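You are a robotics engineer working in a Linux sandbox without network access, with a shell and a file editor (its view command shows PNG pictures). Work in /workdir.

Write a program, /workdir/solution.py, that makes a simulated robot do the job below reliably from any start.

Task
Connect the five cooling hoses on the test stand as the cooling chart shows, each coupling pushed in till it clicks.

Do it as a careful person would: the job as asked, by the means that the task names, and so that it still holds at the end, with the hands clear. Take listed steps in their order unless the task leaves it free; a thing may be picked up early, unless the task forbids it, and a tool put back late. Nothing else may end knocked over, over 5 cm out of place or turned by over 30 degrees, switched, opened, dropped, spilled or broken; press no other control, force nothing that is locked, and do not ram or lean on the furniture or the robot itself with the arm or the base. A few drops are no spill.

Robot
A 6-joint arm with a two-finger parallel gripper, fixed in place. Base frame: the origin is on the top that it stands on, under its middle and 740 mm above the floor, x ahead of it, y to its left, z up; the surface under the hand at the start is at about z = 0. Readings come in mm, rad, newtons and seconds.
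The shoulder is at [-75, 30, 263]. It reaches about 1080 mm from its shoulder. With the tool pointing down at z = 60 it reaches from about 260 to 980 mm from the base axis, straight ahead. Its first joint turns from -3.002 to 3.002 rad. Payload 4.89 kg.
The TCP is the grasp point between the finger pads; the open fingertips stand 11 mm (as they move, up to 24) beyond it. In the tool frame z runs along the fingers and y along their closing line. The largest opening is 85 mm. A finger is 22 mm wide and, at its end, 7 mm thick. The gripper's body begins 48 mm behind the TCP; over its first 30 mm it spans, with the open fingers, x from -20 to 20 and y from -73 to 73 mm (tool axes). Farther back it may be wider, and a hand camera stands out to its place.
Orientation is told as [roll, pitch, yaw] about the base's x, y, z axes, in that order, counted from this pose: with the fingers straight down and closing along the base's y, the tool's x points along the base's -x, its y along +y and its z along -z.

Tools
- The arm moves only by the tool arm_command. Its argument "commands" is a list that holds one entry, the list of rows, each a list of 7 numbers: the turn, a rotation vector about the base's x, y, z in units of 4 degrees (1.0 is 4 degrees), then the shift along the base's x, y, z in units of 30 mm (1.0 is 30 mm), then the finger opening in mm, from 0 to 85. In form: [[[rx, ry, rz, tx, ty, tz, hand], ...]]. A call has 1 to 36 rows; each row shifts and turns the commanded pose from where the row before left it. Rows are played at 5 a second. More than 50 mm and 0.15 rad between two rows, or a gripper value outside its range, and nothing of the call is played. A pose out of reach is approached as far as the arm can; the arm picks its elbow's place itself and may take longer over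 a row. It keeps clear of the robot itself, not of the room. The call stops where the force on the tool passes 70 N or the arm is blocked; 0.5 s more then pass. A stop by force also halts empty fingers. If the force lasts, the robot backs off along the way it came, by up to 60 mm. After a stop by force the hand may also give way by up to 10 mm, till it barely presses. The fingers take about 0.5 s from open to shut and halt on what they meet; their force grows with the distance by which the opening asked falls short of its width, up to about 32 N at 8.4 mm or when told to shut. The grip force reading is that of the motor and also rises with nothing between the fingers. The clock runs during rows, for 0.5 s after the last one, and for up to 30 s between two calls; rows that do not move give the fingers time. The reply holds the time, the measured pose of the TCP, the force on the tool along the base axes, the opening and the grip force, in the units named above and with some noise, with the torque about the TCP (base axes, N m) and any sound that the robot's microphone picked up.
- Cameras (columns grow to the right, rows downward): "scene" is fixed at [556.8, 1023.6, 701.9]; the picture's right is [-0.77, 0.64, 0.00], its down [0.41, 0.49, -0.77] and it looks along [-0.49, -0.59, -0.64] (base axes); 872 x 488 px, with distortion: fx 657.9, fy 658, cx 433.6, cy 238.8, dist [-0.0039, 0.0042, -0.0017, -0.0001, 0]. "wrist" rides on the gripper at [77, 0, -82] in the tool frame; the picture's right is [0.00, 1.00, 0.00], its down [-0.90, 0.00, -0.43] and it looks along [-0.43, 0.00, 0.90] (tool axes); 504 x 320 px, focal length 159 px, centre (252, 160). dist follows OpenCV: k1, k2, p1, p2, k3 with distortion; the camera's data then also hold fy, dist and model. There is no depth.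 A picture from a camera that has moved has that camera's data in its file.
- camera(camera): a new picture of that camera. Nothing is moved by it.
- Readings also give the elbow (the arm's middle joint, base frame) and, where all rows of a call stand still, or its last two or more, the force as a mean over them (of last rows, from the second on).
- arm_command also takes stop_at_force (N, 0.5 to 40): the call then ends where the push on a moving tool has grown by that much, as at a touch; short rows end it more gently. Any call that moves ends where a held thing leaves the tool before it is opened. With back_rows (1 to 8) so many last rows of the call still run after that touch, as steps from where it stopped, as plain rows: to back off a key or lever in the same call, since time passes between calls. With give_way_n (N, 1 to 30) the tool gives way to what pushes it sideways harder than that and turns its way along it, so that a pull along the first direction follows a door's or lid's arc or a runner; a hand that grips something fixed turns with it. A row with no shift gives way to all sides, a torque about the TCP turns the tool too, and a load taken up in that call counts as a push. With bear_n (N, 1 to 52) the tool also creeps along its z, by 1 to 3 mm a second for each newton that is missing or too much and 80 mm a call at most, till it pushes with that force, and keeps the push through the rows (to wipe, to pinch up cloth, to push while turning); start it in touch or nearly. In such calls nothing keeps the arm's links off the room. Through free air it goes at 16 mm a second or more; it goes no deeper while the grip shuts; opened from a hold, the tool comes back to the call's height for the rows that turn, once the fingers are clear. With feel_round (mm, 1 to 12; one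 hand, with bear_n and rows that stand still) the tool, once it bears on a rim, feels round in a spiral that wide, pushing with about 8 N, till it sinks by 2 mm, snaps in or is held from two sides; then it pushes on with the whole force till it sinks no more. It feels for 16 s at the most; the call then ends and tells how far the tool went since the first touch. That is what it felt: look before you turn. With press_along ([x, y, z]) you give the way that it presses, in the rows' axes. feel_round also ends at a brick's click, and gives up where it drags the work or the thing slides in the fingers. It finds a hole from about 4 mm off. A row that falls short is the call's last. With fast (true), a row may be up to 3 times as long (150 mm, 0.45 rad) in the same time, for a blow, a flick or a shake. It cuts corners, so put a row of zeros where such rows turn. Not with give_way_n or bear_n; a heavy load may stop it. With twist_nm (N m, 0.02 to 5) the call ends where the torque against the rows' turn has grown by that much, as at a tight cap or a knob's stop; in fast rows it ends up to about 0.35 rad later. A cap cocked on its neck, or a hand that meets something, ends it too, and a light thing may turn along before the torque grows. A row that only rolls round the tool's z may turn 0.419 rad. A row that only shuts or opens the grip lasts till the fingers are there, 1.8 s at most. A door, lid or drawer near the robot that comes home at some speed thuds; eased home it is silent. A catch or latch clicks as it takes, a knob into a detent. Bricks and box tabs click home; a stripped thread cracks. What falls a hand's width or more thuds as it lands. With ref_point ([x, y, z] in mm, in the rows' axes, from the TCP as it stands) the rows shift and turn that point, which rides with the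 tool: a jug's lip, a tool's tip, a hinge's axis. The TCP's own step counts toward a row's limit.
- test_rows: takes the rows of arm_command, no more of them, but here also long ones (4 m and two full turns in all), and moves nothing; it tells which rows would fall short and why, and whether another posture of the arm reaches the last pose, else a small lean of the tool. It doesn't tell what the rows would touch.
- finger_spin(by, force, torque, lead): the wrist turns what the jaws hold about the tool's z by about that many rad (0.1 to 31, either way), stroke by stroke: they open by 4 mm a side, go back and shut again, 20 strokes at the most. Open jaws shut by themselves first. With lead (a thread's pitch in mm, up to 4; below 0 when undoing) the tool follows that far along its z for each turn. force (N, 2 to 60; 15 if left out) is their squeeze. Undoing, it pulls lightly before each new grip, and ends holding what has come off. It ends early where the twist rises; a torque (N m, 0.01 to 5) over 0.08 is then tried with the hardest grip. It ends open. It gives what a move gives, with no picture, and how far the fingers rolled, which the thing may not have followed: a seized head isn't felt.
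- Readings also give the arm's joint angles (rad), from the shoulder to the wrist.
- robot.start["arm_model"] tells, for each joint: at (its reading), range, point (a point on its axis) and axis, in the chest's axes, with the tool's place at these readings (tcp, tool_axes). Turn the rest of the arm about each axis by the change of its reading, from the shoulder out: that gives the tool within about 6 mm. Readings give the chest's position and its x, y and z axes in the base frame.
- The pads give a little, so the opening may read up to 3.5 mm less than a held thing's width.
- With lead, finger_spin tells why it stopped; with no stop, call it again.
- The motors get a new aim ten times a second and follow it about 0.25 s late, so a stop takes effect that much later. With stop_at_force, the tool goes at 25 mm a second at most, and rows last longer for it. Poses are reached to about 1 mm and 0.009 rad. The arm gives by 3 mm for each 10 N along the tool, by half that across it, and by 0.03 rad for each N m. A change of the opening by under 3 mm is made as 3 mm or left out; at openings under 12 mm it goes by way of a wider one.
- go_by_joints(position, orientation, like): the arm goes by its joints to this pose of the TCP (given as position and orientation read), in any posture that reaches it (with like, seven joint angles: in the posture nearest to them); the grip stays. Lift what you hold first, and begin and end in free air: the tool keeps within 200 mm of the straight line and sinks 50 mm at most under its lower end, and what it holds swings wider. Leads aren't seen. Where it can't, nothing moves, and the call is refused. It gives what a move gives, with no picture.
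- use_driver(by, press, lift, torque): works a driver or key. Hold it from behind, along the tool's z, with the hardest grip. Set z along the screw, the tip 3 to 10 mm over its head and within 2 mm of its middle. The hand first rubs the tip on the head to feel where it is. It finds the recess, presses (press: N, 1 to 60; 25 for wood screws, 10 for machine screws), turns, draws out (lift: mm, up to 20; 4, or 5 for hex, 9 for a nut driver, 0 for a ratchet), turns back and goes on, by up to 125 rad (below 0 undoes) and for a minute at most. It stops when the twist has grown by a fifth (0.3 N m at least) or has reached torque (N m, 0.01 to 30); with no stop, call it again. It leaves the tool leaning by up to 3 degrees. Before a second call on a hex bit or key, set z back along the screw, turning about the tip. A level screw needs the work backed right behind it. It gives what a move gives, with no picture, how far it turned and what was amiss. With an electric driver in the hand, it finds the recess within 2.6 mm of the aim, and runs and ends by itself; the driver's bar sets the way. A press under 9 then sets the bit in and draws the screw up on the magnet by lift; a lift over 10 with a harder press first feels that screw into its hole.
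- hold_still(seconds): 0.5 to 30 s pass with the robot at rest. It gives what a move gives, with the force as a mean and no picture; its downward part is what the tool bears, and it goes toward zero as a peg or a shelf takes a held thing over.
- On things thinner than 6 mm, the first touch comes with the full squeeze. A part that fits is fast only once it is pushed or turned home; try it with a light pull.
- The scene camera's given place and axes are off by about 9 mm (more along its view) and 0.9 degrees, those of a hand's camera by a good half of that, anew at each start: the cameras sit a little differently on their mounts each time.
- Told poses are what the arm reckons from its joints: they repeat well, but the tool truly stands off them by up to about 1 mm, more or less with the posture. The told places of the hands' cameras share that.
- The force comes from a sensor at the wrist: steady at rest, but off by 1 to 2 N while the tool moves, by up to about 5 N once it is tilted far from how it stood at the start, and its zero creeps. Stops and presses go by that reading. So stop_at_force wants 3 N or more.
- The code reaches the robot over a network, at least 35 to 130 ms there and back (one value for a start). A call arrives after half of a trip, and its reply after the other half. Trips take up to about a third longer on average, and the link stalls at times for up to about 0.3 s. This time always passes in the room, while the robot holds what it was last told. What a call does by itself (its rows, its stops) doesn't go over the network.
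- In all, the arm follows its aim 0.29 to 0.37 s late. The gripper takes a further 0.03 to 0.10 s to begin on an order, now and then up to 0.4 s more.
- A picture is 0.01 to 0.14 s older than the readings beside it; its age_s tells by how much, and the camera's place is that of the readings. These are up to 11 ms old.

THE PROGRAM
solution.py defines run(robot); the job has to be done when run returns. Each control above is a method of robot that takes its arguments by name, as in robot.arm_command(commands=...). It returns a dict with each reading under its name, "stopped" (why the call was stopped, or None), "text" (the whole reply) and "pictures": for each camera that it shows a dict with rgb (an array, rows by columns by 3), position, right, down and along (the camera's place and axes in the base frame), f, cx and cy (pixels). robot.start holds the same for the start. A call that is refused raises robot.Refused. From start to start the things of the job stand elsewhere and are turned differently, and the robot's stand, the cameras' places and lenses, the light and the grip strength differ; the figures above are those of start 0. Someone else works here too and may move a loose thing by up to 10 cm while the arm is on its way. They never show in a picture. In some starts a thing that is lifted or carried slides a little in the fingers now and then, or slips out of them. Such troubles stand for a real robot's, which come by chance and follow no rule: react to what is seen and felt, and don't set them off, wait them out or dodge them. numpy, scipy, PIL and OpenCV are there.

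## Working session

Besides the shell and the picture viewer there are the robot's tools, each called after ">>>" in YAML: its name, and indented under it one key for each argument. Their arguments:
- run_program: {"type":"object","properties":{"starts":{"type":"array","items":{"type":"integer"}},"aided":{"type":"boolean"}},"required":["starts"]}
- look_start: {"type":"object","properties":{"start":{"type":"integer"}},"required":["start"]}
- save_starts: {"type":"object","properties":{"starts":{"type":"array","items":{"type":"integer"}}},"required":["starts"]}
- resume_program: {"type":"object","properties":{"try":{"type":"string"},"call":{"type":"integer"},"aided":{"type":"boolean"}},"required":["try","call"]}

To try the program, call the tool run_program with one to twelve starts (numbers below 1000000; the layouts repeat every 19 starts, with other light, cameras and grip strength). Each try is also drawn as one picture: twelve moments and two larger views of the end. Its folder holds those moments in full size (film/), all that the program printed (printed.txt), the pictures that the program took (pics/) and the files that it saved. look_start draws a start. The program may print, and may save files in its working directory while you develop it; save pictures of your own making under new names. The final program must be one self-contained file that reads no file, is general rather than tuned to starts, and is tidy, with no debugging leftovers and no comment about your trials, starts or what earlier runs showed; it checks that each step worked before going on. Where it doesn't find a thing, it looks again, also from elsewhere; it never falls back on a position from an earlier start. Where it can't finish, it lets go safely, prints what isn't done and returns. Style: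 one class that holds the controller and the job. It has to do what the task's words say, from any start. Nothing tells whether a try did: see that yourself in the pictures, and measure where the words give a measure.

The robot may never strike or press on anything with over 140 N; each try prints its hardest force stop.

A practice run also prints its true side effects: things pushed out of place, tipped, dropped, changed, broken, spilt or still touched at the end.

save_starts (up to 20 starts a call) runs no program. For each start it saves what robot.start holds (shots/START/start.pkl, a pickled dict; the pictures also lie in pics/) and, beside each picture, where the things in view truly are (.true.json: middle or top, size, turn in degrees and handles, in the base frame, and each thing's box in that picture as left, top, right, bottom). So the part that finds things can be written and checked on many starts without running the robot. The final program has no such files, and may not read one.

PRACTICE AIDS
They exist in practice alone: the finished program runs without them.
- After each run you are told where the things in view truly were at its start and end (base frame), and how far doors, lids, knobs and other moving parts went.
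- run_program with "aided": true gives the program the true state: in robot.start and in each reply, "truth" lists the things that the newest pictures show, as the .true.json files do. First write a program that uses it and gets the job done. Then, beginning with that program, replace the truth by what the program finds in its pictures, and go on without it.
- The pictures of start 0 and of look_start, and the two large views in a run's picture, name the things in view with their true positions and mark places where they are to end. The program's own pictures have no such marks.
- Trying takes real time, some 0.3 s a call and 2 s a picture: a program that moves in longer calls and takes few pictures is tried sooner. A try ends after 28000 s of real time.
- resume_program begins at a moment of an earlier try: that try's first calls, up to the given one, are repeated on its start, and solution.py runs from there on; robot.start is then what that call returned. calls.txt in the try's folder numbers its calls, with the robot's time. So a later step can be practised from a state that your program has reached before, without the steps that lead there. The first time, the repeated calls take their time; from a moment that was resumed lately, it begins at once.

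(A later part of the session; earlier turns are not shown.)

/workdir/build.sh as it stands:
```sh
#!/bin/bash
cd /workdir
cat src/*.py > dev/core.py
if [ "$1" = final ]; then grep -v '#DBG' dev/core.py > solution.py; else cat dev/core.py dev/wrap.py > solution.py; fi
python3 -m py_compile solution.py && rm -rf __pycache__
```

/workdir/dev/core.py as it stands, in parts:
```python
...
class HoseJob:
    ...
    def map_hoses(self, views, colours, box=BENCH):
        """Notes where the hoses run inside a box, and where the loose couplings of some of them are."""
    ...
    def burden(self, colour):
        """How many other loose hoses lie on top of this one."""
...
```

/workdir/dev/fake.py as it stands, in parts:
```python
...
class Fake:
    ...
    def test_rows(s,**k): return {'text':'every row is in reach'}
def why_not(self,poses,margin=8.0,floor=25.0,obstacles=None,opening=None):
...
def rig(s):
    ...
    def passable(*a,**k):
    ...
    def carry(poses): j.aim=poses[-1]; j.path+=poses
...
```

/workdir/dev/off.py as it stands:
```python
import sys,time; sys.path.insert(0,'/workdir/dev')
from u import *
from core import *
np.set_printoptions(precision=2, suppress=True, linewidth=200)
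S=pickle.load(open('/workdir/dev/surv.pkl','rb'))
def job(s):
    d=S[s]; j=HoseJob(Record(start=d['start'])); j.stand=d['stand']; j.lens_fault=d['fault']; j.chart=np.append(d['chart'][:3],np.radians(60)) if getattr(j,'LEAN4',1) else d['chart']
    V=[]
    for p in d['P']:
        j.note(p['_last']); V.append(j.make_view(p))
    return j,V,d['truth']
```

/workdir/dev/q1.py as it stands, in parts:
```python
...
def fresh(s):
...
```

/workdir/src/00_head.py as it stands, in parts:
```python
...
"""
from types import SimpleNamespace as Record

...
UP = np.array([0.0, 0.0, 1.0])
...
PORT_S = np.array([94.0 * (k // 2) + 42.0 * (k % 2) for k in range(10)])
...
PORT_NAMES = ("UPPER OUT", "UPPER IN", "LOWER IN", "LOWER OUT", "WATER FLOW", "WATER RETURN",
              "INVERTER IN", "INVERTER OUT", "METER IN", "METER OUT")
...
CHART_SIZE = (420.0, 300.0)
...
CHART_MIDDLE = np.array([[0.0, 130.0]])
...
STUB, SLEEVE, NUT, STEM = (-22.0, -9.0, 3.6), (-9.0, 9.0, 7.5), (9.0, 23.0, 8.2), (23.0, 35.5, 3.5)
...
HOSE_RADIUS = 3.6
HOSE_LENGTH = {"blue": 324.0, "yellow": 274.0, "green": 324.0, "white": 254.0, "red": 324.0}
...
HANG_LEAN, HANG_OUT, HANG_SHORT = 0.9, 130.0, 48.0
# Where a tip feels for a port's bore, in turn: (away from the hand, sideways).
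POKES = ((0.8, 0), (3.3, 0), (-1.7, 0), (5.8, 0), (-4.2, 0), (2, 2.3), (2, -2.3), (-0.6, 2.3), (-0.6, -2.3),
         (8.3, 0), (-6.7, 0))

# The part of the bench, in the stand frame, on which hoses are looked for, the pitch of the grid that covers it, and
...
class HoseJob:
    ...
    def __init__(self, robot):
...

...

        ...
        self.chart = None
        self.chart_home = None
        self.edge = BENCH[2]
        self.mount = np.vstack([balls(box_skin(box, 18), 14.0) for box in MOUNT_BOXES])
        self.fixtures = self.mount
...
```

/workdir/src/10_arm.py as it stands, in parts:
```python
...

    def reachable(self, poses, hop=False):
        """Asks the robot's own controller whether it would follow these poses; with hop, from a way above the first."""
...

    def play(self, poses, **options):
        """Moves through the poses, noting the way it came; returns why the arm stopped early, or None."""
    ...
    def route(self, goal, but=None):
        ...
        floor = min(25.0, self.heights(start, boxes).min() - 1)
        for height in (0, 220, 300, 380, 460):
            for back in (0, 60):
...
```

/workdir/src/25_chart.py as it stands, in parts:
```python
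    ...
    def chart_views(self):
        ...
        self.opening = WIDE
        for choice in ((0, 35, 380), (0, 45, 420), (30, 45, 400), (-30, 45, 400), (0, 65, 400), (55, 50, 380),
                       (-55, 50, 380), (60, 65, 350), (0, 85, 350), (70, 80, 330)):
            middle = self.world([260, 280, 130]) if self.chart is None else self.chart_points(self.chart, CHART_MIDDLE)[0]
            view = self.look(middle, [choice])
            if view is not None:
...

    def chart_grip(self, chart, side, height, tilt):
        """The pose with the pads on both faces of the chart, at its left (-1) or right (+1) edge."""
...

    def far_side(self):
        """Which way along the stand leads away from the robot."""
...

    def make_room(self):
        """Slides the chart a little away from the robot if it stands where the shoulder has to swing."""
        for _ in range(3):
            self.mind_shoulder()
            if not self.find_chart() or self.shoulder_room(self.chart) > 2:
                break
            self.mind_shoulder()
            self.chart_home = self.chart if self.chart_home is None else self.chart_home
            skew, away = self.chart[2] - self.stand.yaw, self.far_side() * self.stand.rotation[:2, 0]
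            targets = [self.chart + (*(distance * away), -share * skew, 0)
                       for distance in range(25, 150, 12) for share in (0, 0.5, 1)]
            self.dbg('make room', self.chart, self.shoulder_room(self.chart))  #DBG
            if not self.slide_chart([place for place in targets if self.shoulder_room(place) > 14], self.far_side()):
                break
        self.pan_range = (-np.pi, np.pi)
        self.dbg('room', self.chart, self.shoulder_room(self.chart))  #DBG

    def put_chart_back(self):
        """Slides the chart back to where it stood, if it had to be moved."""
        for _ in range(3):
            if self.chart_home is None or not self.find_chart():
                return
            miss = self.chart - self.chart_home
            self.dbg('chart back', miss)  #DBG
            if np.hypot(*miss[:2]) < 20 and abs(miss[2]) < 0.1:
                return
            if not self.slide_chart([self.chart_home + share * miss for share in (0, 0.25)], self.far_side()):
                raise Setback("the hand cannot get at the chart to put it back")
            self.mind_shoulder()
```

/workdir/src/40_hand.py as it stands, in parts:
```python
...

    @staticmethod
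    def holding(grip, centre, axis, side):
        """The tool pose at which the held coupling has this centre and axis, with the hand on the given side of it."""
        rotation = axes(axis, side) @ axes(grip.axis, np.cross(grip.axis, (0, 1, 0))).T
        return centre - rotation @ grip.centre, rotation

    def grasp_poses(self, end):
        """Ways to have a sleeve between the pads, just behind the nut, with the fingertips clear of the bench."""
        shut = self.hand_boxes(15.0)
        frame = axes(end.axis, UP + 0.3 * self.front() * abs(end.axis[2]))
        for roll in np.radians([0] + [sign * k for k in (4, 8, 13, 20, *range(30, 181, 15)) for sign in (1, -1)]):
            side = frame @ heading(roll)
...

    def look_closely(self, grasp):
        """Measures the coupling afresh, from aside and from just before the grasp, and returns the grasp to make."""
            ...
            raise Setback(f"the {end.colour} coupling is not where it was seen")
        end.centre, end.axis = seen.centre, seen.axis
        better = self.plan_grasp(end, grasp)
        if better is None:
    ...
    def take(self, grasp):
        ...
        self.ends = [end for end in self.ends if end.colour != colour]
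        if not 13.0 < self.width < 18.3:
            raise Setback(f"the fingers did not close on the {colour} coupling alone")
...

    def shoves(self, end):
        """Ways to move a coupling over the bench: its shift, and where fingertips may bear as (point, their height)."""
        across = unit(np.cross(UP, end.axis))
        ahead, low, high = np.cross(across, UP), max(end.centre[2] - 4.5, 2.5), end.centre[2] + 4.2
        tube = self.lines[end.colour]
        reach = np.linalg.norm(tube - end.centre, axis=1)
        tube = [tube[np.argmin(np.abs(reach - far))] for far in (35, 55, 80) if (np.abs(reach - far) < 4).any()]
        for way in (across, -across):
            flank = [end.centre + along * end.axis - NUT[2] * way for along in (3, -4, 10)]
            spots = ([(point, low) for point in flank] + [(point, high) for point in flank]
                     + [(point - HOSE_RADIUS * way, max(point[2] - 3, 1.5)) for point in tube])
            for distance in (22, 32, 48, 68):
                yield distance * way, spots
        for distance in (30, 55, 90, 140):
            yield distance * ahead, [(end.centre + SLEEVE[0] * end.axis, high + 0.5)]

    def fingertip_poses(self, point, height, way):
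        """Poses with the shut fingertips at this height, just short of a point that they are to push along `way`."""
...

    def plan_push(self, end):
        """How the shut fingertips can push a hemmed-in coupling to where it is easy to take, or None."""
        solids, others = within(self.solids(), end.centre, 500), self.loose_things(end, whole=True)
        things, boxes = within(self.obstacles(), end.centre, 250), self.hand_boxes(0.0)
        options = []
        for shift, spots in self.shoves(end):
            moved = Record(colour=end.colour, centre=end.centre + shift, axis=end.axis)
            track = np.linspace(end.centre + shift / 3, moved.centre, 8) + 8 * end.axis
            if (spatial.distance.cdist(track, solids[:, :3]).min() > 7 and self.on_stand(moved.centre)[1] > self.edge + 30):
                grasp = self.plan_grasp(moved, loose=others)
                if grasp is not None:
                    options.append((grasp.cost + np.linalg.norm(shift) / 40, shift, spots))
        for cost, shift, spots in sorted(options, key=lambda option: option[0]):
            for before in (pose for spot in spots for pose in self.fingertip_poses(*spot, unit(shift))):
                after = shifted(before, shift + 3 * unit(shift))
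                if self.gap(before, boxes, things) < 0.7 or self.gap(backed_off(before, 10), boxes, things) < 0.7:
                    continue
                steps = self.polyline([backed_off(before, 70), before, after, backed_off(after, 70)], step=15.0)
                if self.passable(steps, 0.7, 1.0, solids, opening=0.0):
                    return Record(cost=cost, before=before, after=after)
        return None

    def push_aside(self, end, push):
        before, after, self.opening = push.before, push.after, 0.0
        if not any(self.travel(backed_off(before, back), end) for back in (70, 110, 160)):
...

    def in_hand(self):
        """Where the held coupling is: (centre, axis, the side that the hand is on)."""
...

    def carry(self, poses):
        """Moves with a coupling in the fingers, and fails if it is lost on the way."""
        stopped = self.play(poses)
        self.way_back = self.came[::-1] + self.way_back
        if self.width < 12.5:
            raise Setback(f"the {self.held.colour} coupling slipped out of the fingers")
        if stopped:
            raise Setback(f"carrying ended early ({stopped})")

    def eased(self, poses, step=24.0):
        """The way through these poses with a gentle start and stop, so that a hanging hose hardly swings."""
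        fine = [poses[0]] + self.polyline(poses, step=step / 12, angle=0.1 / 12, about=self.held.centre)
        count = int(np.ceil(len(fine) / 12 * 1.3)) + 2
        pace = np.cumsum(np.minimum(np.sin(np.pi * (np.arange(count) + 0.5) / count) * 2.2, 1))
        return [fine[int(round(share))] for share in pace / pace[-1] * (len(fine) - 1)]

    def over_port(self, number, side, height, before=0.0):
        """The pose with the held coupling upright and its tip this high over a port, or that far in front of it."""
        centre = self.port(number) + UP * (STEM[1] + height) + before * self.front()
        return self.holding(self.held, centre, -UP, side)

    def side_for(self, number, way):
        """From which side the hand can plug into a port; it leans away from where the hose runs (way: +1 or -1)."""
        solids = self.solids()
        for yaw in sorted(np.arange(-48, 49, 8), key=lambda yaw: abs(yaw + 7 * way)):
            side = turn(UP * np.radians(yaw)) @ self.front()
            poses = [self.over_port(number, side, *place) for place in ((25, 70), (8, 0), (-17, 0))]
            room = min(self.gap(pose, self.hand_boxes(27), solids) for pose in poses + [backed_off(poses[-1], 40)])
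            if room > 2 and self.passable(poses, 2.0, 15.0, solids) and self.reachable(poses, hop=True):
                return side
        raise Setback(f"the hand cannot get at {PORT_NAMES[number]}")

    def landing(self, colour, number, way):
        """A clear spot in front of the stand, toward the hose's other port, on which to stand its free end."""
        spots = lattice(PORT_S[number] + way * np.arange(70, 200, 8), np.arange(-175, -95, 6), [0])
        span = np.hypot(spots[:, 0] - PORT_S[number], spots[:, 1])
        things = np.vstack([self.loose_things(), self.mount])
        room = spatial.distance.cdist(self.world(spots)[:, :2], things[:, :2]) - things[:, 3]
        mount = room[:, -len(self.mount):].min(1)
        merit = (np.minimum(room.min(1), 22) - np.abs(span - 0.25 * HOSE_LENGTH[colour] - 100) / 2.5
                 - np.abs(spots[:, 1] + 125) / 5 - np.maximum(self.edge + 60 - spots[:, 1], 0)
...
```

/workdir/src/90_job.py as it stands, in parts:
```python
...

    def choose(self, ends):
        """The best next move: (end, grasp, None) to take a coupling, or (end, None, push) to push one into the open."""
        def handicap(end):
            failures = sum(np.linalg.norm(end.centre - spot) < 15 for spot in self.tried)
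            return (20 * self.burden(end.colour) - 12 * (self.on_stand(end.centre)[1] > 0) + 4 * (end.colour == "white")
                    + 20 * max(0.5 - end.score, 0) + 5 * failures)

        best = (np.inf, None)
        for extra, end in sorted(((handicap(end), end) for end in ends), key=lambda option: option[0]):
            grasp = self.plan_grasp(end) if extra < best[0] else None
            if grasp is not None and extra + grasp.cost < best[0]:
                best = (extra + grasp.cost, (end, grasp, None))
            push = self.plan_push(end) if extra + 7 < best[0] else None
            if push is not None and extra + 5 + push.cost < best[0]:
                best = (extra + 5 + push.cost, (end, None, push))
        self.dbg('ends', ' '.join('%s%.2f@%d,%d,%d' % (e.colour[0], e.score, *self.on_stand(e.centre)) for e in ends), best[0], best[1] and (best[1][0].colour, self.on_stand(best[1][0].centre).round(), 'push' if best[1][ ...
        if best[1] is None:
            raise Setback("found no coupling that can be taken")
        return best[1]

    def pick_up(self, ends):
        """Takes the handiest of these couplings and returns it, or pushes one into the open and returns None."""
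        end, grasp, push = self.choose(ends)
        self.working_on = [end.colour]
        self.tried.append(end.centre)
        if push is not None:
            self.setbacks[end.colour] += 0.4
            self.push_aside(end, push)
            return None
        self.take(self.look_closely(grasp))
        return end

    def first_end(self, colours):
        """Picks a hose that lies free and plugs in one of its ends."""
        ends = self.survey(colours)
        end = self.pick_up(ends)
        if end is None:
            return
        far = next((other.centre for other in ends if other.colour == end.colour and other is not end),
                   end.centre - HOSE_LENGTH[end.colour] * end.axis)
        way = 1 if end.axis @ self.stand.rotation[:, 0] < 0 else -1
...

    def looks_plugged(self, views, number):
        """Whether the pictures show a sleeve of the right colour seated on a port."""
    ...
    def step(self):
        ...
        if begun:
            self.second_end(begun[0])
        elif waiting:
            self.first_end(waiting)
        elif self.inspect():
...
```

View /workdir/v/a.png

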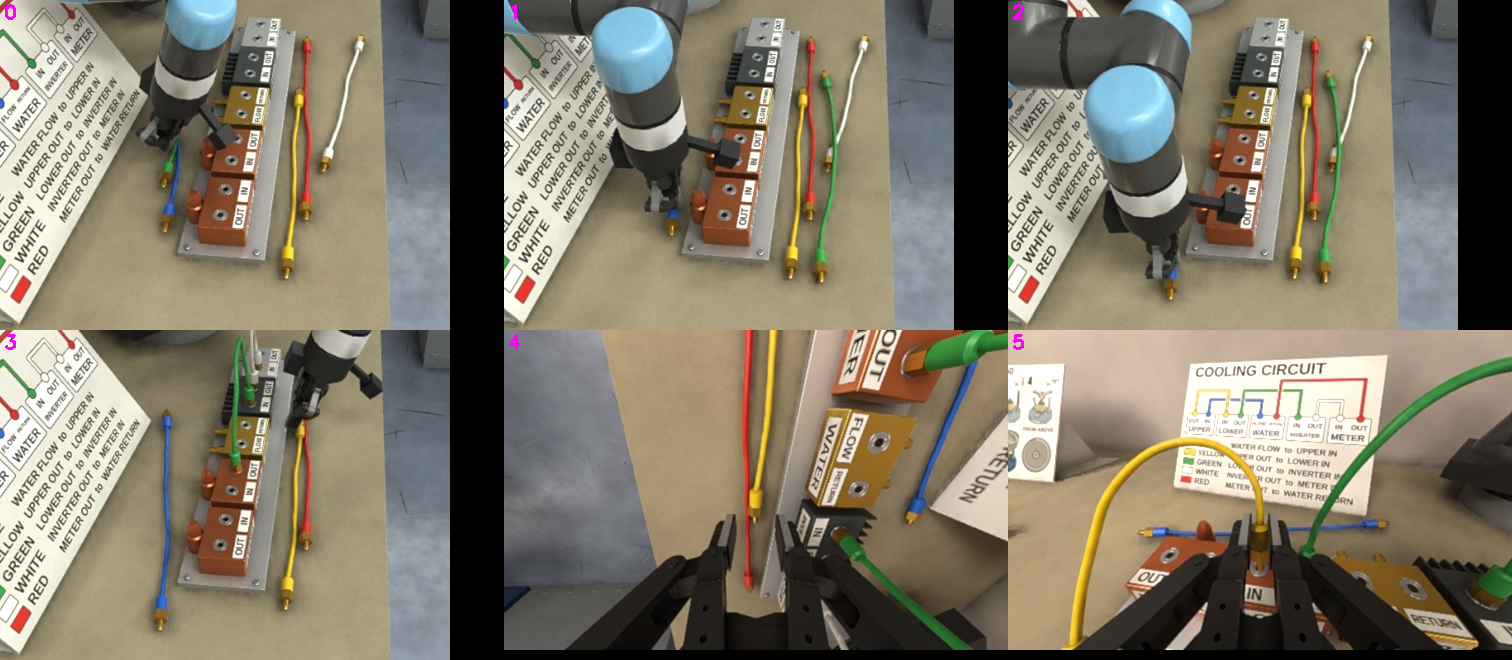

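```bash
cd /workdir && rm -rf dev/src_v2 && cp -r src dev/src_v2 && python3 - <<'E'
def sub(p,pairs):
    s=open(p).read()
    for a,b in pairs:
        assert s.count(a)==1,(p,a,s.count(a))
        s=s.replace(a,b)
    open(p,'w').write(s)
def between(p,a,b,new):
    s=open(p).read(); i=s.index(a); k=s.index(b,i) if b else len(s)
    open(p,'w').write(s[:i]+new+s[k:])

sub('src/00_head.py',[('from types import','import re\nfrom types import'),
('''POKES = ((0.8, 0), (3.3, 0), (-1.7, 0), (5.8, 0), (-4.2, 0), (2, 2.3), (2, -2.3), (-0.6, 2.3), (-0.6, -2.3),
         (8.3, 0), (-6.7, 0))
''','''POKES = ((0, 0), (2.5, 0), (-2.5, 0), (5, 0), (-5, 0), (1.2, 2.3), (1.2, -2.3), (7.5, 0), (-1.4, 2.3), (-1.4, -2.3),
         (10, 0), (-7.5, 0))

# How a coupling that binds in its port is tilted, in turn, in degrees that bring its top toward the hand.
ROCKS = (3, 6, 9, 4, 0, -3, -6, -9, -4, 0)
''')])

between('src/10_arm.py','    def reachable(self','    def play(self','''    def reachable(self, poses, later=False):
        """Asks the robot's own controller whether it would follow these poses, from here or, later, from the first."""
        def thinned(way, count):
            return way[::-1][::int(np.ceil(len(way) / count))][::-1]

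        lead = thinned(self.swing(self.aim, raised_to(poses[0], 200)), 8) if later else []
        try:
            text = self.robot.test_rows(commands=self.rows(lead + thinned(poses, 35 - len(lead))))["text"]
        except self.robot.Refused:
            return False
        short = re.search(r"short: row ([\\d, ]*\\d)", text)
        return "every row is in reach" in text or bool(short and int(short[1].split(",")[-1]) <= len(lead))

''')
sub('src/10_arm.py',[('for height in (0, 220, 300, 380, 460):','for height in (0, 150, 220, 300, 380, 460):')])

# ---- chart
between('src/25_chart.py','        for choice in ((0, 35','            view = self.look','''        for choice in ((0, 35, 380), (0, 45, 420), (30, 45, 400), (-30, 45, 400), (0, 65, 400), (55, 55, 380),
                       (-55, 55, 380), (90, 65, 380), (-90, 65, 380), (120, 80, 380), (0, 85, 350)):
            middle = self.world([260, 280, 130])
            if self.chart is not None:
                middle = self.chart_points(self.chart, CHART_MIDDLE)[0]
''')
between('src/25_chart.py','    def chart_grip(','    def far_side','''    def chart_grip(self, chart, height, tilt, flip):
        """The pose with the pads on both faces of the chart, at its far edge."""
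        side, (across, up, normal) = self.far_side(), self.chart_axes(chart).T
        point = self.chart_points(chart, np.array([[side * (CHART_SIZE[0] / 2 - 4), height]]))[0] - 2 * normal
        return point, axes(-np.cos(tilt) * side * across - np.sin(tilt) * up, flip * up)

    def plan_slide(self, targets):
        """The first of these places to which the hand can slide the chart, with the poses before and after, or None."""
        for target in targets:
            for grip in lattice([70, 100, 45], [0.5, 0.35, 0.65, 0.8, 0.2], [1, -1]):
                first, last = self.chart_grip(self.chart, *grip), self.chart_grip(target, *grip)
                way = self.polyline([backed_off(first, 55), first, last, backed_off(last, 50)], step=20.0)
                if (self.passable(way, 0.0, 12.0, self.mount) and self.passable([first], 0.0, 12.0)
                        and self.route(backed_off(first, 55)) is not None and self.reachable(way, later=True)):
                    return target, first, last
        return None

    def slide_chart(self, targets):
        """Takes the chart by its far edge and slides it to one of these places."""
        self.opening = 45.0
        plan = self.plan_slide(targets)
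        if plan is None or not self.travel(backed_off(plan[1], 55)):
            raise Setback("the hand cannot get at the chart")
        target, first, last = plan
        if self.feel(first, 5.0, 4) > 12:
            self.play([backed_off(first, 55)])
            raise Setback("the fingers did not get round the chart's edge")
        self.set_opening(0)
        self.dbg('chart held', self.width, self.force, target - self.chart, pic=True)  #DBG
        if not self.play(self.line(self.aim, last, step=4.0, angle=0.02), stop_at_force=25):
            self.chart = target
            self.update_fixtures()
        self.dbg('chart slid', self.width, self.force, self.position - last[0], pic=True)  #DBG
        self.set_opening(45)
        self.play(self.line(self.aim, backed_off(self.aim, 50), step=12.0))

''')
between('src/25_chart.py','    def make_room(',None,'''    def make_room(self):
        """Slides the chart a little away from the robot if it stands where the shoulder has to swing."""
        for _ in range(3):
            self.mind_shoulder()
            if not self.find_chart():
                raise Setback("did not find the chart")
            self.dbg('room', self.chart, self.shoulder_room(self.chart))  #DBG
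            if self.shoulder_room(self.chart) > 2:
                self.pan_range = (-np.pi, np.pi)
                return
            self.mind_shoulder()
            self.chart_home = self.chart if self.chart_home is None else self.chart_home
            skew, away = self.chart[2] - self.stand.yaw, self.far_side() * self.stand.rotation[:2, 0]
            targets = [self.chart + (*(distance * away), -share * skew, 0)
                       for distance in range(20, 150, 10) for share in (0, 1, 1.4)]
            self.slide_chart([place for place in targets if self.shoulder_room(place) > 14][:9])
        raise Setback("the chart stands in the way of the arm")

    def put_chart_back(self):
        """Slides the chart back to where it stood, if it had to be moved."""
        while self.chart_home is not None:
            if not self.find_chart():
                raise Setback("did not find the chart")
            miss = self.chart - self.chart_home
            self.dbg('chart back', miss)  #DBG
            if np.hypot(*miss[:2]) < 20 and abs(miss[2]) < 0.1:
                self.chart_home = None
            elif self.slides_back == 3:
                raise Setback("the chart does not go back to its place")
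            else:
                self.slides_back += 1
                self.slide_chart([self.chart - share * miss * (1, 1, 1, 0) for share in (1, 0.8)])
                self.mind_shoulder()
''')
sub('src/00_head.py',[('        self.chart_home = None\n','        self.chart_home = None\n        self.slides_back = 0\n')])

# ---- hand
p='src/40_hand.py'
sub(p,[('''        end.centre, end.axis = seen.centre, seen.axis
''','''        end.centre, end.axis = self.settled(seen.centre, seen.axis, -ready[1][:, 2])
'''),
('''    def look_closely(self, grasp):''','''    @staticmethod
    def settled(centre, axis, toward):
        """Corrects a fit: a low coupling lies flat on the bench; of any other the tip seems too far from the viewer."""
        middle = centre + 13 * axis
        if middle[2] < 9 and abs(axis[2]) < 0.15:
            middle[2], axis = 7.2, unit(axis * (1, 1, 0))
        else:
            axis = unit(axis + 0.05 * toward)
        return middle - 13 * axis, axis

    def look_closely(self, grasp):'''),
("if not 13.0 < self.width < 18.3:","if not 13.0 < self.width < (15.4 if self.setbacks[colour] < 4 else 18.3):"),
])
between(p,'    def shoves(','    def fingertip_poses','''    def shoves(self, end):
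        """Ways to move a coupling over the bench: its shift, and where fingertips may bear as (point, their height)."""
        across = unit(np.cross(UP, end.axis))
        heights = [max(end.centre[2] + offset, 2.5) for offset in (-4.5, -1, 1.5, 2.7, 3.8)]
        tube = self.lines[end.colour]
        reach = np.linalg.norm(tube - end.centre, axis=1)
        tube = [tube[np.argmin(np.abs(reach - far))] for far in (35, 55, 80) if (np.abs(reach - far) < 4).any()]
        for way in (across, -across):
            flank = [(end.centre + along * end.axis - NUT[2] * way, height) for height in heights for along in (3, 12)]
            spots = flank[:4] + [(point - HOSE_RADIUS * way, max(point[2] - 3, 1.5)) for point in tube] + flank[4:]
            for distance in (22, 32, 48, 68):
                yield distance * way, spots
        for distance in (30, 55, 90, 140):
            yield distance * np.cross(across, UP), [(end.centre + SLEEVE[0] * end.axis, height) for height in heights[3:]]

''')
between(p,'    def plan_push(','    def push_aside','''    def plan_push(self, end):
        """How the shut fingertips can push a hemmed-in coupling to where it is easy to take, or None."""
        solids, others = within(self.solids(), end.centre, 500), self.loose_things(end, whole=True)
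        things = np.vstack([within(self.obstacles(end), end.centre, 250), coupling_balls(end.centre, end.axis)])
        boxes, options = self.hand_boxes(0.0), []
        for shift, spots in self.shoves(end):
            moved = Record(colour=end.colour, centre=end.centre + shift, axis=end.axis)
            track = np.linspace(end.centre + shift / 3, moved.centre, 8) + 8 * end.axis
            if spatial.distance.cdist(track, solids[:, :3]).min() > 7 and self.on_stand(moved.centre)[1] > self.edge + 30:
                grasp = self.plan_grasp(moved, loose=others)
                if grasp is not None:
                    lengthwise = abs(unit(shift) @ end.axis)
                    options.append((grasp.cost + np.linalg.norm(shift) / 40 + lengthwise, shift, spots))
        for cost, shift, spots in sorted(options, key=lambda option: option[0]):
            for before in (pose for spot in spots for pose in self.fingertip_poses(*spot, unit(shift))):
                if self.gap(before, boxes, things) < 0.6 or self.gap(backed_off(before, 10), boxes, things) < 0.6:
                    continue
                after = shifted(before, shift + 3 * unit(shift))
                steps = self.polyline([backed_off(before, 70), before, after, backed_off(after, 70)], step=15.0)
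                if self.passable(steps, 0.6, 1.0, solids, opening=0.0):
                    return Record(cost=cost, before=before, after=after)
        return None

''')
between(p,'    def in_hand(',None,'''    def carry(self, poses):
        """Moves with a coupling in the fingers, and fails if it is lost on the way."""
        stopped = self.play(poses)
        self.way_back = self.came[::-1] + self.way_back
        if self.width < 12.5:
            raise Setback(f"the {self.held.colour} coupling slipped out of the fingers")
        if stopped:
            raise Setback(f"carrying ended early ({stopped})")

    def eased(self, grip, poses, step=24.0):
        """The way through these poses with a gentle start and stop, so that a hanging hose hardly swings."""
        fine = [poses[0]] + self.polyline(poses, step=step / 12, angle=0.1 / 12, about=grip.centre)
        count = int(np.ceil(len(fine) / 12 * 1.3)) + 2
        pace = np.cumsum(np.minimum(np.sin(np.pi * (np.arange(count) + 0.5) / count) * 2.2, 1))
        return [fine[int(round(share))] for share in pace / pace[-1] * (len(fine) - 1)]

    def over_port(self, grip, number, side, height, before=0.0):
        """The pose with the held coupling upright and its tip this high over a port, or that far in front of it."""
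        centre = self.port(number) + UP * (STEM[1] + height) + before * self.front()
        return self.holding(grip, centre, -UP, side)

    def side_for(self, grip, number, way):
        """From which side the hand can plug into a port, or None; it leans away from where the hose runs (way: +-1)."""
        solids, boxes = self.solids(), self.hand_boxes(27)
        for yaw in sorted(np.arange(-48, 49, 8), key=lambda yaw: abs(yaw + 7 * way)):
            side = turn(UP * np.radians(yaw)) @ self.front()
            poses = [self.over_port(grip, number, side, *place) for place in ((45, 75), (8, 0), (-17, 0))]
            poses.append(backed_off(poses[-1], 75))
            if (min(self.gap(pose, boxes, solids) for pose in poses) > 2 and self.passable(poses, 2.0, 15.0, solids)
                    and self.reachable(poses, later=True)):
                return side
        return None

    def landings(self, colour, number, way, others):
        """Clear spots in front of the stand, toward a hose's other port, on which to stand its free end; best first."""
        spots = lattice(PORT_S[number] + way * np.arange(70, 200, 8), np.arange(-175, -95, 6), [0])
        span = np.hypot(spots[:, 0] - PORT_S[number], spots[:, 1])
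        things = np.vstack([others, self.mount])
        room = spatial.distance.cdist(self.world(spots)[:, :2], things[:, :2]) - things[:, 3]
        mount = room[:, -len(self.mount):].min(1)
        merit = (np.minimum(room.min(1), 22) - np.abs(span - 0.25 * HOSE_LENGTH[colour] - 100) / 2.5
                 - np.abs(spots[:, 1] + 125) / 5 - np.maximum(self.edge + 60 - spots[:, 1], 0)
                 - np.maximum(110 - mount, 0) / 2)
        for _ in range(3):
            best = spots[np.argmax(merit)]
            merit[np.linalg.norm(spots - best, axis=1) < 30] = -np.inf
            yield self.world(best)

    def crossings(self, start, goal, others):
        """Ways from start to goal for the tip of a hanging hose, as (height, waypoints), the best first."""
        things = np.vstack([balls(self.world(box_skin((-36, 454, -40, 50, 0, 62), 20)), 0), self.arches(), others])
        (s0, t0, _), (s1, t1, _) = self.on_stand(start), self.on_stand(goal)
        options = []
        for points in [[(s0, t0), (s1, t1)]] + [[(s0, t0), (s, t0), (s, t1), (s1, t1)] for s in range(60, 480, 40)]:
            points = self.world(np.column_stack([points, np.zeros(len(points))]))
            track = np.vstack([np.linspace(a, b, 20) for a, b in zip(points, points[1:])])
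            near = spatial.distance.cdist(things[:, :2], track[:, :2]).min(1) < 40 + things[:, 3]
            height = (things[near, 2] + things[near, 3]).max(initial=0) + 25
            options.append((height + 0.15 * np.linalg.norm(np.diff(points, axis=0), axis=1).sum(), height, points))
        return [option[1:] for option in sorted(options, key=lambda option: option[0])]

    def hanging(self, grip, spot, along, side, height):
        """The pose at which the held hose hangs over toward `along`, with its free tip this high over a spot."""
        lean = turn(np.cross(UP, along) * HANG_LEAN)
        centre = spot - HANG_OUT * along + UP * (HOSE_LENGTH[grip.colour] - HANG_SHORT + height)
        return self.holding(grip, centre, -lean @ UP, lean @ side)

    def plan_first_end(self, grasp):
        """How to lift a hose clear, stand its free end on the bench in front and bring the held end before its port."""
        end, grip = grasp.end, grasp.grip
        way = 1 if end.axis @ self.stand.rotation[:, 0] < 0 else -1
        number, along = self.circuit[end.colour][way < 0], way * self.stand.rotation[:, 0]
        side = self.side_for(grip, number, way)
        if side is None:
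            return None
        far = next((other.centre for other in self.ends if other.colour == end.colour and other is not end),
                   end.centre - HOSE_LENGTH[end.colour] * end.axis)
        lifted = shifted(grasp.pose, 40 * unit(UP + grasp.side))
        lift, before = self.eased(grip, [grasp.pose, lifted], 14.0), self.over_port(grip, number, side, 45, 75)
        solids, others = self.solids(), self.loose_things(end, whole=True)
        obstacles = np.vstack([solids, others, self.arches()])
        for spot in self.landings(end.colour, number, way, others):
            crossings = self.crossings((end.centre + far) / 2, spot, others)[:5]
            for aside in (turn(UP * spin) @ side for spin in (0, 0.45, -0.45, 0.8, -0.8)):
                landed = self.hanging(grip, spot, along, aside, -15)
                if not self.passable(self.polyline([raised_to(landed, landed[0][2] + 40), landed, before]), 4.0, 15.0, solids):
                    continue
                for (height, track), upright in ((option, upright) for option in crossings for upright in (0, 150, 250)):
                    hung = [self.hanging(grip, point, along, aside, height) for point in track]
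                    if not self.passable(hung[:1], 4.0, 15.0, obstacles):
                        continue
                    over = self.eased(grip, [lifted, raised_to(lifted, upright)] + hung)
                    down = self.eased(grip, [hung[-1], landed, before], 16.0)
                    high = [pose for pose in over if pose[0][2] > lifted[0][2] + 60]
                    if (self.passable(over + down, 4.0, 15.0, solids) and self.passable(high, 0.0, 15.0, obstacles)
                            and self.reachable(lift + over + down, later=True)):
                        flat = self.holding(grip, spot - 0.92 * HOSE_LENGTH[end.colour] * along + 28 * UP, -along, UP)
                        back = self.eased(grip, [before, raised_to(flat, 90), flat], 16.0)
                        return Record(number=number, side=side, legs=(lift, over + hung[-1:] * 5, down), spot=spot,
                                      back=back if self.passable(back, 4.0, 10.0, solids) else None)
        return None

    def plan_second_end(self, grasp):
        """How to carry a hose's free end along the front of the stand to its port."""
        end, grip = grasp.end, grasp.grip
        number = self.open_ports(end.colour)[0]
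        side = self.side_for(grip, number, 1 if number == self.circuit[end.colour][0] else -1)
        if side is None:
            return None
        lifted = shifted(grasp.pose, UP * max(30, (70 if self.on_stand(end.centre)[1] < -45 else 130) - end.centre[2]))
        lift, before = self.eased(grip, [grasp.pose, lifted], 14.0), self.over_port(grip, number, side, 25, 75)
        for obstacles in (np.vstack([self.solids(), self.arches(end)]), self.solids()):
            for height in (0, 130, 170, 210):
                over = self.eased(grip, [lifted, raised_to(lifted, height), raised_to(before, height), before], 20.0)
                if self.passable(over, 3.0, 10.0, obstacles) and self.reachable(lift + over, later=True):
                    return Record(number=number, side=side, legs=(lift, over), spot=end.centre * (1, 1, 0), back=None)
        return None

    def plan_carry(self, grasp):
        """The port for a coupling that is taken this way, and the way there; None if there is none."""
        opening, self.opening = self.opening, 0.0
        plan = (self.plan_first_end if len(self.open_ports(grasp.end.colour)) == 2 else self.plan_second_end)(grasp)
        self.opening = opening
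        return plan

    def bring(self, plan):
        self.free_end[self.held.colour] = plan.spot
        for leg in plan.legs:
            self.carry(leg)
        self.way_back = plan.back or self.way_back

    # ---------------------------------------------------------------- plugging it in

    def tip(self, pose):
        return pose[0] + pose[1] @ (self.held.centre + STEM[1] * self.held.axis)

    def depth_in(self, number):
        """How far the held coupling's tip is below the mouth of a port, if it has not moved in the fingers."""
        return self.port(number)[2] - self.tip((self.position, self.rotation))[2]

    @staticmethod
    def rocked(pose, pivot, side, angle):
        """A pose turned about a pivot so that what is above the pivot comes toward the hand's side."""
        spin = turn(np.cross(UP, side) * angle)
        return pivot + spin @ (pose[0] - pivot), spin @ pose[1]

    def poke(self, number, side, above):
        """Lowers the tip from a pose over a port and, if it meets the bore, pushes it in; tells whether it met it.

        Each step gives way to what pushes sideways. Where the coupling binds, it is rocked while the push is kept up.
        """
        self.carry([above] * 3)
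        idle, self.heard = self.force, ""
        self.feel(shifted(above, UP * (self.depth_in(number) - 8)), 1.5, 7)
        touch, rocks, tilt = self.depth_in(number), list(ROCKS), 0
        log = []  #DBG
        for step in range(24):
            push = self.force - idle
            if "snap" in self.heard or (push[2] > 25 and not rocks) or self.width < 12.5:
                break
            if step == 2 and self.depth_in(number) < min(touch + 1.0, 7.5):
                self.dbg('rim', touch, log)  #DBG
                return False
            goal = shifted(self.aim, 0.1 * push * (1, 1, 0) - UP * np.interp(push[2], (20, 25, 34), (2, 0.8, 0)))
            if push[2] > 23 and rocks:
                angle = rocks.pop(0) - tilt
                turned = self.rocked(goal, self.tip(goal) + 4 * UP, side, np.radians(angle))
                if self.passable([turned], 0.0, 5.0, self.solids()):
                    goal, tilt = turned, tilt + angle
            self.play([goal])
            log.append('%.1f/%.0f' % (self.depth_in(number), self.force[2] - idle[2]) + ('r%d' % tilt if tilt else ''))  #DBG
        self.dbg('in', touch, ' '.join(log), self.force - idle, self.heard, self.width)  #DBG
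        self.play([shifted(self.aim, (self.force - idle) * (0.1, 0.1, 0.18))])
        return True

    def plug(self, number, side):
        """Feels for a port's bore, pushes the held coupling in till it clicks, and lets go."""
        grip, height, jams = self.held, 14.0, 0
        hover = self.over_port(grip, number, side, height)
        self.carry(self.eased(grip, [self.aim, self.over_port(grip, number, side, 20, 30), hover], 14.0))
        self.dbg('hover', self.snap() and self.tip(self.aim) + 22 * UP, self.width)  #DBG
        for away, sideways in POKES:
            above = shifted(self.over_port(grip, number, side, height), sideways * np.cross(UP, side) - away * side)
            if not self.poke(number, side, self.rocked(above, self.tip(above), side, 0.012 * away)):
                height = 4 - self.depth_in(number)
            elif "snap" in self.heard:
                self.plugged[number] = grip.colour
                self.let_go()
                return
            else:
                jams += 1
            rise = self.port(number)[2] + height - self.tip(self.aim)[2]
            self.play(self.line(self.aim, shifted(self.aim, UP * rise), step=6.0))
            if jams == 2:
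                break
        self.carry([hover])
        raise Setback(f"the {grip.colour} coupling did not click into {PORT_NAMES[number]}")
''')

p='src/90_job.py'
between(p,'    def choose(','    def looks_plugged','''    def choose(self, ends):
        """The best next move: (end, grasp, None) to take a coupling, or (end, None, push) to push one into the open."""
        def handicap(end):
            failures = sum(np.linalg.norm(end.centre - spot) < 15 for spot in self.tried)
            return (20 * self.burden(end.colour) - 12 * (self.on_stand(end.centre)[1] > 0) + 4 * (end.colour == "white")
                    + 20 * max(0.5 - end.score, 0) + 5 * failures)

        best = (np.inf, None)
        for extra, end in sorted(((handicap(end), end) for end in ends), key=lambda option: option[0]):
            grasp = self.plan_grasp(end) if extra < best[0] else None
            if grasp is not None and extra + grasp.cost < best[0] and self.plan_carry(grasp) is not None:
                best = (extra + grasp.cost, (end, grasp, None))
            push = self.plan_push(end) if extra + 7 < best[0] else None
            if push is not None and extra + 5 + push.cost < best[0]:
                best = (extra + 5 + push.cost, (end, None, push))
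        self.dbg('ends', ' '.join('%s%.2f@%d,%d,%d' % (e.colour[0], e.score, *self.on_stand(e.centre)) for e in ends), best[0], best[1] and (best[1][0].colour, self.on_stand(best[1][0].centre).round(), 'push' if best[1][2] else 'grasp'))  #DBG
        if best[1] is None:
            raise Setback("found no coupling that can be taken")
        return best[1]

    def plug_one(self, ends):
        """Takes the handiest of these couplings and plugs it in, or first pushes one into the open."""
        end, grasp, push = self.choose(ends)
        self.working_on = [end.colour]
        self.tried.append(end.centre)
        if push is not None:
            self.setbacks[end.colour] += 0.4
            self.push_aside(end, push)
            return
        grasp = self.look_closely(grasp)
        plan = self.plan_carry(grasp)
        if plan is None:
            raise Setback(f"no clear way to carry the {end.colour} hose")
        self.take(grasp)
        self.bring(plan)
        self.plug(plan.number, plan.side)

    def find_free_end(self, colour):
        """Looks for the free end of a hose whose other end is home, first where it was left."""
        s, t, _ = self.on_stand(self.free_end[colour])
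        views = self.look_round([(s, t, *direction, 230, 30) for direction in ((-30, 40), (0, 65), (30, 40))])
        ends = self.map_hoses(views, [colour], (s - 200, s + 200, BENCH[2], max(t + 100, -20), 0, 200))
        ends = ends or self.survey([colour])
        if ends:
            self.free_end[colour] = ends[0].centre * (1, 1, 0)
        return ends

''')
sub(p,[("            self.second_end(begun[0])","            self.plug_one(self.find_free_end(begun[0]))"),
("            self.first_end(waiting)","            self.plug_one(self.survey(waiting))")])
E
./build.sh; cat > dev/fake2.py <<'E'
from fake import *
for s in map(int,sys.argv[1:]):
    j=rig(s)
    for end in j.ends:
        g=j.plan_grasp(end)
        if g is None: continue
        j.fails=[]; t=time.time(); p=j.plan_carry(g)
        print(s,end.colour,j.on_stand(end.centre).round(),'%.1fs'%(time.time()-t),len(j.fails),p and (p.number,j.on_stand(p.spot),p.back is not None),flush=True)
E
python3 dev/fake2.py 0 6 4; cat > dev/q2.py <<'E'
from q1 import *
for s in (13,17):
    j=fresh(s); 
    if s==17: j.chart=np.append(S[17]['start'] and j.chart[:2]-(15,10),j.chart[2:]); j.update_fixtures()
    j.mind_shoulder(); print(j.chart,j.shoulder_room(j.chart))
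    skew, away = j.chart[2] - j.stand.yaw, j.far_side() * j.stand.rotation[:2, 0]
    targets = [j.chart + (*(distance * away), -share * skew, 0) for distance in range(20, 150, 10) for share in (0, 1, 1.4)]
    j.opening=45.
    t=time.time(); p=j.plan_slide([p for p in targets if j.shoulder_room(p)>14][:9]); print(time.time()-t,p and (p[0]-j.chart,p[1][0],p[1][1][:,2],p[1][1][:,0],j.solve(p[1])[0]))
E
python3 dev/q2.py
```

```text
0 red [405. -83.   8.] 0.4s 0 (9, array([ 284., -121.,    0.]), True)
0 yellow [265. -79.   7.] 0.3s 0 (2, array([ -16., -127.,    0.]), True)
0 white [ 154. -132.    8.] 0.4s 0 (7, array([ 426., -127.,    0.]), True)
0 yellow [-25. -88.   8.] 0.1s 16 None
0 red [  66. -103.    7.] 0.3s 0 (5, array([ 364., -121.,    0.]), True)
6 green [143.  70.   8.] 0.4s 0 (3, array([ 278., -115.,    0.]), True)
6 red [327. -69.   7.] 0.3s 0 (9, array([ 276., -115.,    0.]), True)
6 red [ -7. -78.   8.] 0.4s 0 (5, array([380., -97.,   0.]), True)
6 blue [24. 81.  9.] 0.3s 0 (1, array([ 192., -109.,    0.]), True)
6 yellow [140. -61.  18.] 0.3s 0 (0, array([ 126., -115.,    0.]), True)
6 white [  80. -131.    9.] 0.4s 0 (7, array([ 442., -115.,    0.]), True)
6 yellow [ 418. -141.    8.] 0.3s 0 (2, array([ -16., -127.,    0.]), True)
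6 white [ 348. -136.   13.] 0.3s 0 (8, array([ 274., -127.,    0.]), True)
4 green [116. 198.   9.] 0.3s 0 (3, array([ 278., -109.,    0.]), True)
4 red [304. -90.   7.] 0.4s 0 (9, array([ 268., -103.,    0.]), True)
4 green [444. 109.   7.] 0.4s 0 (6, array([ 140., -109.,    0.]), True)
4 white [ 352. -132.   11.] 0.3s 0 (8, array([ 274., -127.,    0.]), True)
4 yellow [ 252. -167.   11.] 0.4s 0 (2, array([   0., -139.,    0.]), True)
4 yellow [ -38. -142.    7.] 0.3s 1 (0, array([ 126., -109.,    0.]), False)
4 white [  87. -135.   11.] 0.3s 0 (7, array([ 426., -127.,    0.]), True)
[391.48   0.34   0.24   1.06] -56.92128852318699
1.6349458694458008 None
[424.72   7.96  -0.     1.07] -4.929109469164189
0.19294381141662598 (array([30.  , -0.26,  0.  ,  0.  ]), array([630.85,  42.72,  64.34]), array([-0.88, -0.23, -0.42]), array([-0.48,  0.43,  0.77]), array([-0.05,  1.15,  0.91,  0.93,  1.84,  0.43]))
```

```bash
cd /workdir && cat > dev/q3.py <<'E'
from fake import *
j=rig(0)
end=[e for e in j.ends if e.colour=='yellow' and j.on_stand(e.centre)[0]<0][0]
g=j.plan_grasp(end); j.fails=[]; j.plan_carry(g)
for a,k in j.fails: print(why_not(j,*a,**k))
import q1
j=q1.fresh(13); j.mind_shoulder(); j.opening=45.
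skew, away = j.chart[2] - j.stand.yaw, j.far_side() * j.stand.rotation[:2, 0]
targets = [j.chart + (*(distance * away), -share * skew, 0) for distance in range(20, 150, 10) for share in (0, 1, 1.4)]
T=[p for p in targets if j.shoulder_room(p)>14][:9]; print(np.array(T)-j.chart)
for target in T[:2]:
  for grip in lattice([70, 45], [0.5, 0.35, 0.65, 0.8, 0.2], [1]):
    first, last = j.chart_grip(j.chart, *grip), j.chart_grip(target, *grip)
    way = j.polyline([backed_off(first, 55), first, last, backed_off(last, 50)], step=20.0)
    print(grip,why_not(j,way,0,12,j.mount),why_not(j,[first],0,12),j.route(backed_off(first,55)) is not None,[round(np.degrees(j.solve(p)[0][0])) for p in way if j.solve(p)][-1:], j.pan_range[0]*57)
E
python3 dev/q3.py
```

```text
ik @3/4 [-13. -94.  74.] z=[ 0.14  0.99 -0.07] before [ 1.31  1.31  0.76  0.61  2.47 -0.09]
ik @0/8 [ -32. -159.  214.] z=[-0.05  1.   -0.04] before None
ik @0/9 [ -27. -157.  207.] z=[-0.32  0.9   0.3 ] before None
ik @0/9 [ -37. -157.  221.] z=[ 0.22  0.9  -0.38] before None
ik @0/11 [ -23. -153.  203.] z=[-0.5   0.7   0.52] before None
ik @0/11 [ -41. -153.  225.] z=[ 0.39  0.7  -0.6 ] before None
ik @0/8 [ -56. -177.  214.] z=[-0.05  1.   -0.04] before None
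ik @0/9 [ -51. -175.  207.] z=[-0.32  0.9   0.3 ] before None
ik @0/9 [ -61. -175.  221.] z=[ 0.22  0.9  -0.38] before None
ik @0/11 [ -47. -171.  203.] z=[-0.5   0.7   0.52] before None
ik @0/11 [ -65. -171.  225.] z=[ 0.39  0.7  -0.6 ] before None
ik @0/8 [  -8. -135.  214.] z=[-0.05  1.   -0.04] before None
ik @0/9 [  -3. -133.  207.] z=[-0.32  0.9   0.3 ] before None
ik @0/9 [ -13. -133.  221.] z=[ 0.22  0.9  -0.38] before None
floor @0/11 [   1. -129.  203.] z=[-0.5   0.7   0.52]
ik @3/11 [ -12. -119.  197.] z=[ 0.35  0.83 -0.43] before [1.33 1.27 0.25 0.54 2.08 0.3 ]
[[40.    0.35 -0.32  0.  ]
 [50.    0.44 -0.32  0.  ]
 [60.    0.52 -0.32  0.  ]
 [70.    0.61 -0.23  0.  ]
 [70.    0.61 -0.32  0.  ]
 [80.    0.7  -0.23  0.  ]
 [80.    0.7  -0.32  0.  ]
 [90.    0.79 -0.23  0.  ]
 [90.    0.79 -0.32  0.  ]]
[70.   0.5  1. ] None None False [-5] -8.953539062730911
[70.    0.35  1.  ] ik @10/11 [489. 229.  79.] z=[-0.95 -0.08 -0.3 ] before [-0.11  1.41  0.39  0.54  1.76  0.47] None True [-6] -8.953539062730911
[70.    0.65  1.  ] wall @0/11 [412. 306.  84.] z=[-0.71 -0.47 -0.53] hand @0/1 [386. 289.  64.] z=[-0.71 -0.47 -0.53] False [-3] -8.953539062730911
[70.   0.8  1. ] wall @0/11 [408. 307.  87.] z=[-0.6  -0.5  -0.63] hand @0/1 [386. 289.  64.] z=[-0.6  -0.5  -0.63] False [-2] -8.953539062730911
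[70.   0.2  1. ] ik @9/11 [474. 225.  70.] z=[-0.98 -0.01 -0.17] before [-0.13  1.5   0.29  0.4   1.72  0.49] None True [-8] -8.953539062730911
[45.   0.5  1. ] floor @2/11 [388. 277.  42.] z=[-0.8  -0.42 -0.42] floor @0/1 [388. 277.  42.] z=[-0.8  -0.42 -0.42] True [-5] -8.953539062730911
[45.    0.35  1.  ] floor @2/11 [388. 277.  42.] z=[-0.88 -0.37 -0.3 ] floor @0/1 [388. 277.  42.] z=[-0.88 -0.37 -0.3 ] True [-7] -8.953539062730911
[45.    0.65  1.  ] floor @2/11 [388. 277.  42.] z=[-0.71 -0.47 -0.53] floor @0/1 [388. 277.  42.] z=[-0.71 -0.47 -0.53] False [-4] -8.953539062730911
[45.   0.8  1. ] wall @0/11 [410. 296.  65.] z=[-0.6  -0.5  -0.63] floor @0/1 [388. 277.  42.] z=[-0.6  -0.5  -0.63] False [-3] -8.953539062730911
[45.   0.2  1. ] floor @0/11 [423. 289.  49.] z=[-0.93 -0.31 -0.17] floor @0/1 [388. 277.  42.] z=[-0.93 -0.31 -0.17] False [-8] -8.953539062730911
[70.   0.5  1. ] None None False [-5] -8.953539062730911
[70.    0.35  1.  ] ik @9/11 [483. 228.  74.] z=[-0.95 -0.08 -0.3 ] before [-0.11  1.38  0.46  0.58  1.76  0.47] None True [-6] -8.953539062730911
[70.    0.65  1.  ] wall @0/11 [412. 306.  84.] z=[-0.71 -0.47 -0.53] hand @0/1 [386. 289.  64.] z=[-0.71 -0.47 -0.53] False [-3] -8.953539062730911
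[70.   0.8  1. ] wall @0/11 [408. 307.  87.] z=[-0.6  -0.5  -0.63] hand @0/1 [386. 289.  64.] z=[-0.6  -0.5  -0.63] False [-2] -8.953539062730911
[70.   0.2  1. ] ik @8/11 [468. 225.  67.] z=[-0.98 -0.01 -0.17] before [-0.13  1.46  0.38  0.45  1.72  0.49] None True [-8] -8.953539062730911
[45.   0.5  1. ] floor @2/11 [388. 277.  42.] z=[-0.8  -0.42 -0.42] floor @0/1 [388. 277.  42.] z=[-0.8  -0.42 -0.42] True [-5] -8.953539062730911
[45.    0.35  1.  ] floor @2/11 [388. 277.  42.] z=[-0.88 -0.37 -0.3 ] floor @0/1 [388. 277.  42.] z=[-0.88 -0.37 -0.3 ] True [-7] -8.953539062730911
[45.    0.65  1.  ] floor @2/11 [388. 277.  42.] z=[-0.71 -0.47 -0.53] floor @0/1 [388. 277.  42.] z=[-0.71 -0.47 -0.53] False [-4] -8.953539062730911
[45.   0.8  1. ] wall @0/11 [410. 296.  65.] z=[-0.6  -0.5  -0.63] floor @0/1 [388. 277.  42.] z=[-0.6  -0.5  -0.63] False [-3] -8.953539062730911
[45.   0.2  1. ] floor @0/11 [423. 289.  49.] z=[-0.93 -0.31 -0.17] floor @0/1 [388. 277.  42.] z=[-0.93 -0.31 -0.17] False [-9] -8.953539062730911
```

```bash
cd /workdir && python3 - <<'E'
s=open('src/25_chart.py').read()
s=s.replace("lattice([70, 100, 45], [0.5, 0.35, 0.65, 0.8, 0.2], [1, -1])","lattice([70, 58, 95], [0.42, 0.5, 0.35, 0.6, 0.25], [1, -1])")
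s=s.replace("backed_off(last, 50)]","backed_off(last, 42)]").replace("backed_off(self.aim, 50), step=12.0","backed_off(self.aim, 42), step=12.0")
open('src/25_chart.py','w').write(s)
E
./build.sh; python3 dev/q2.py
```

```text
[391.48   0.34   0.24   1.06] -56.92128852318699
0.12364935874938965 (array([40.  ,  0.35, -0.32,  0.  ]), array([583.42,  83.28,  64.17]), array([-0.84, -0.41, -0.36]), array([-0.5 ,  0.34,  0.8 ]), array([0.07, 1.08, 1.09, 0.99, 1.93, 0.4 ]))
[424.72   7.96  -0.     1.07] -4.929109469164189
0.1362595558166504 (array([30.  , -0.26,  0.  ,  0.  ]), array([630.85,  42.72,  64.34]), array([-0.88, -0.23, -0.42]), array([-0.48,  0.43,  0.77]), array([-0.05,  1.15,  0.91,  0.93,  1.84,  0.43]))
```

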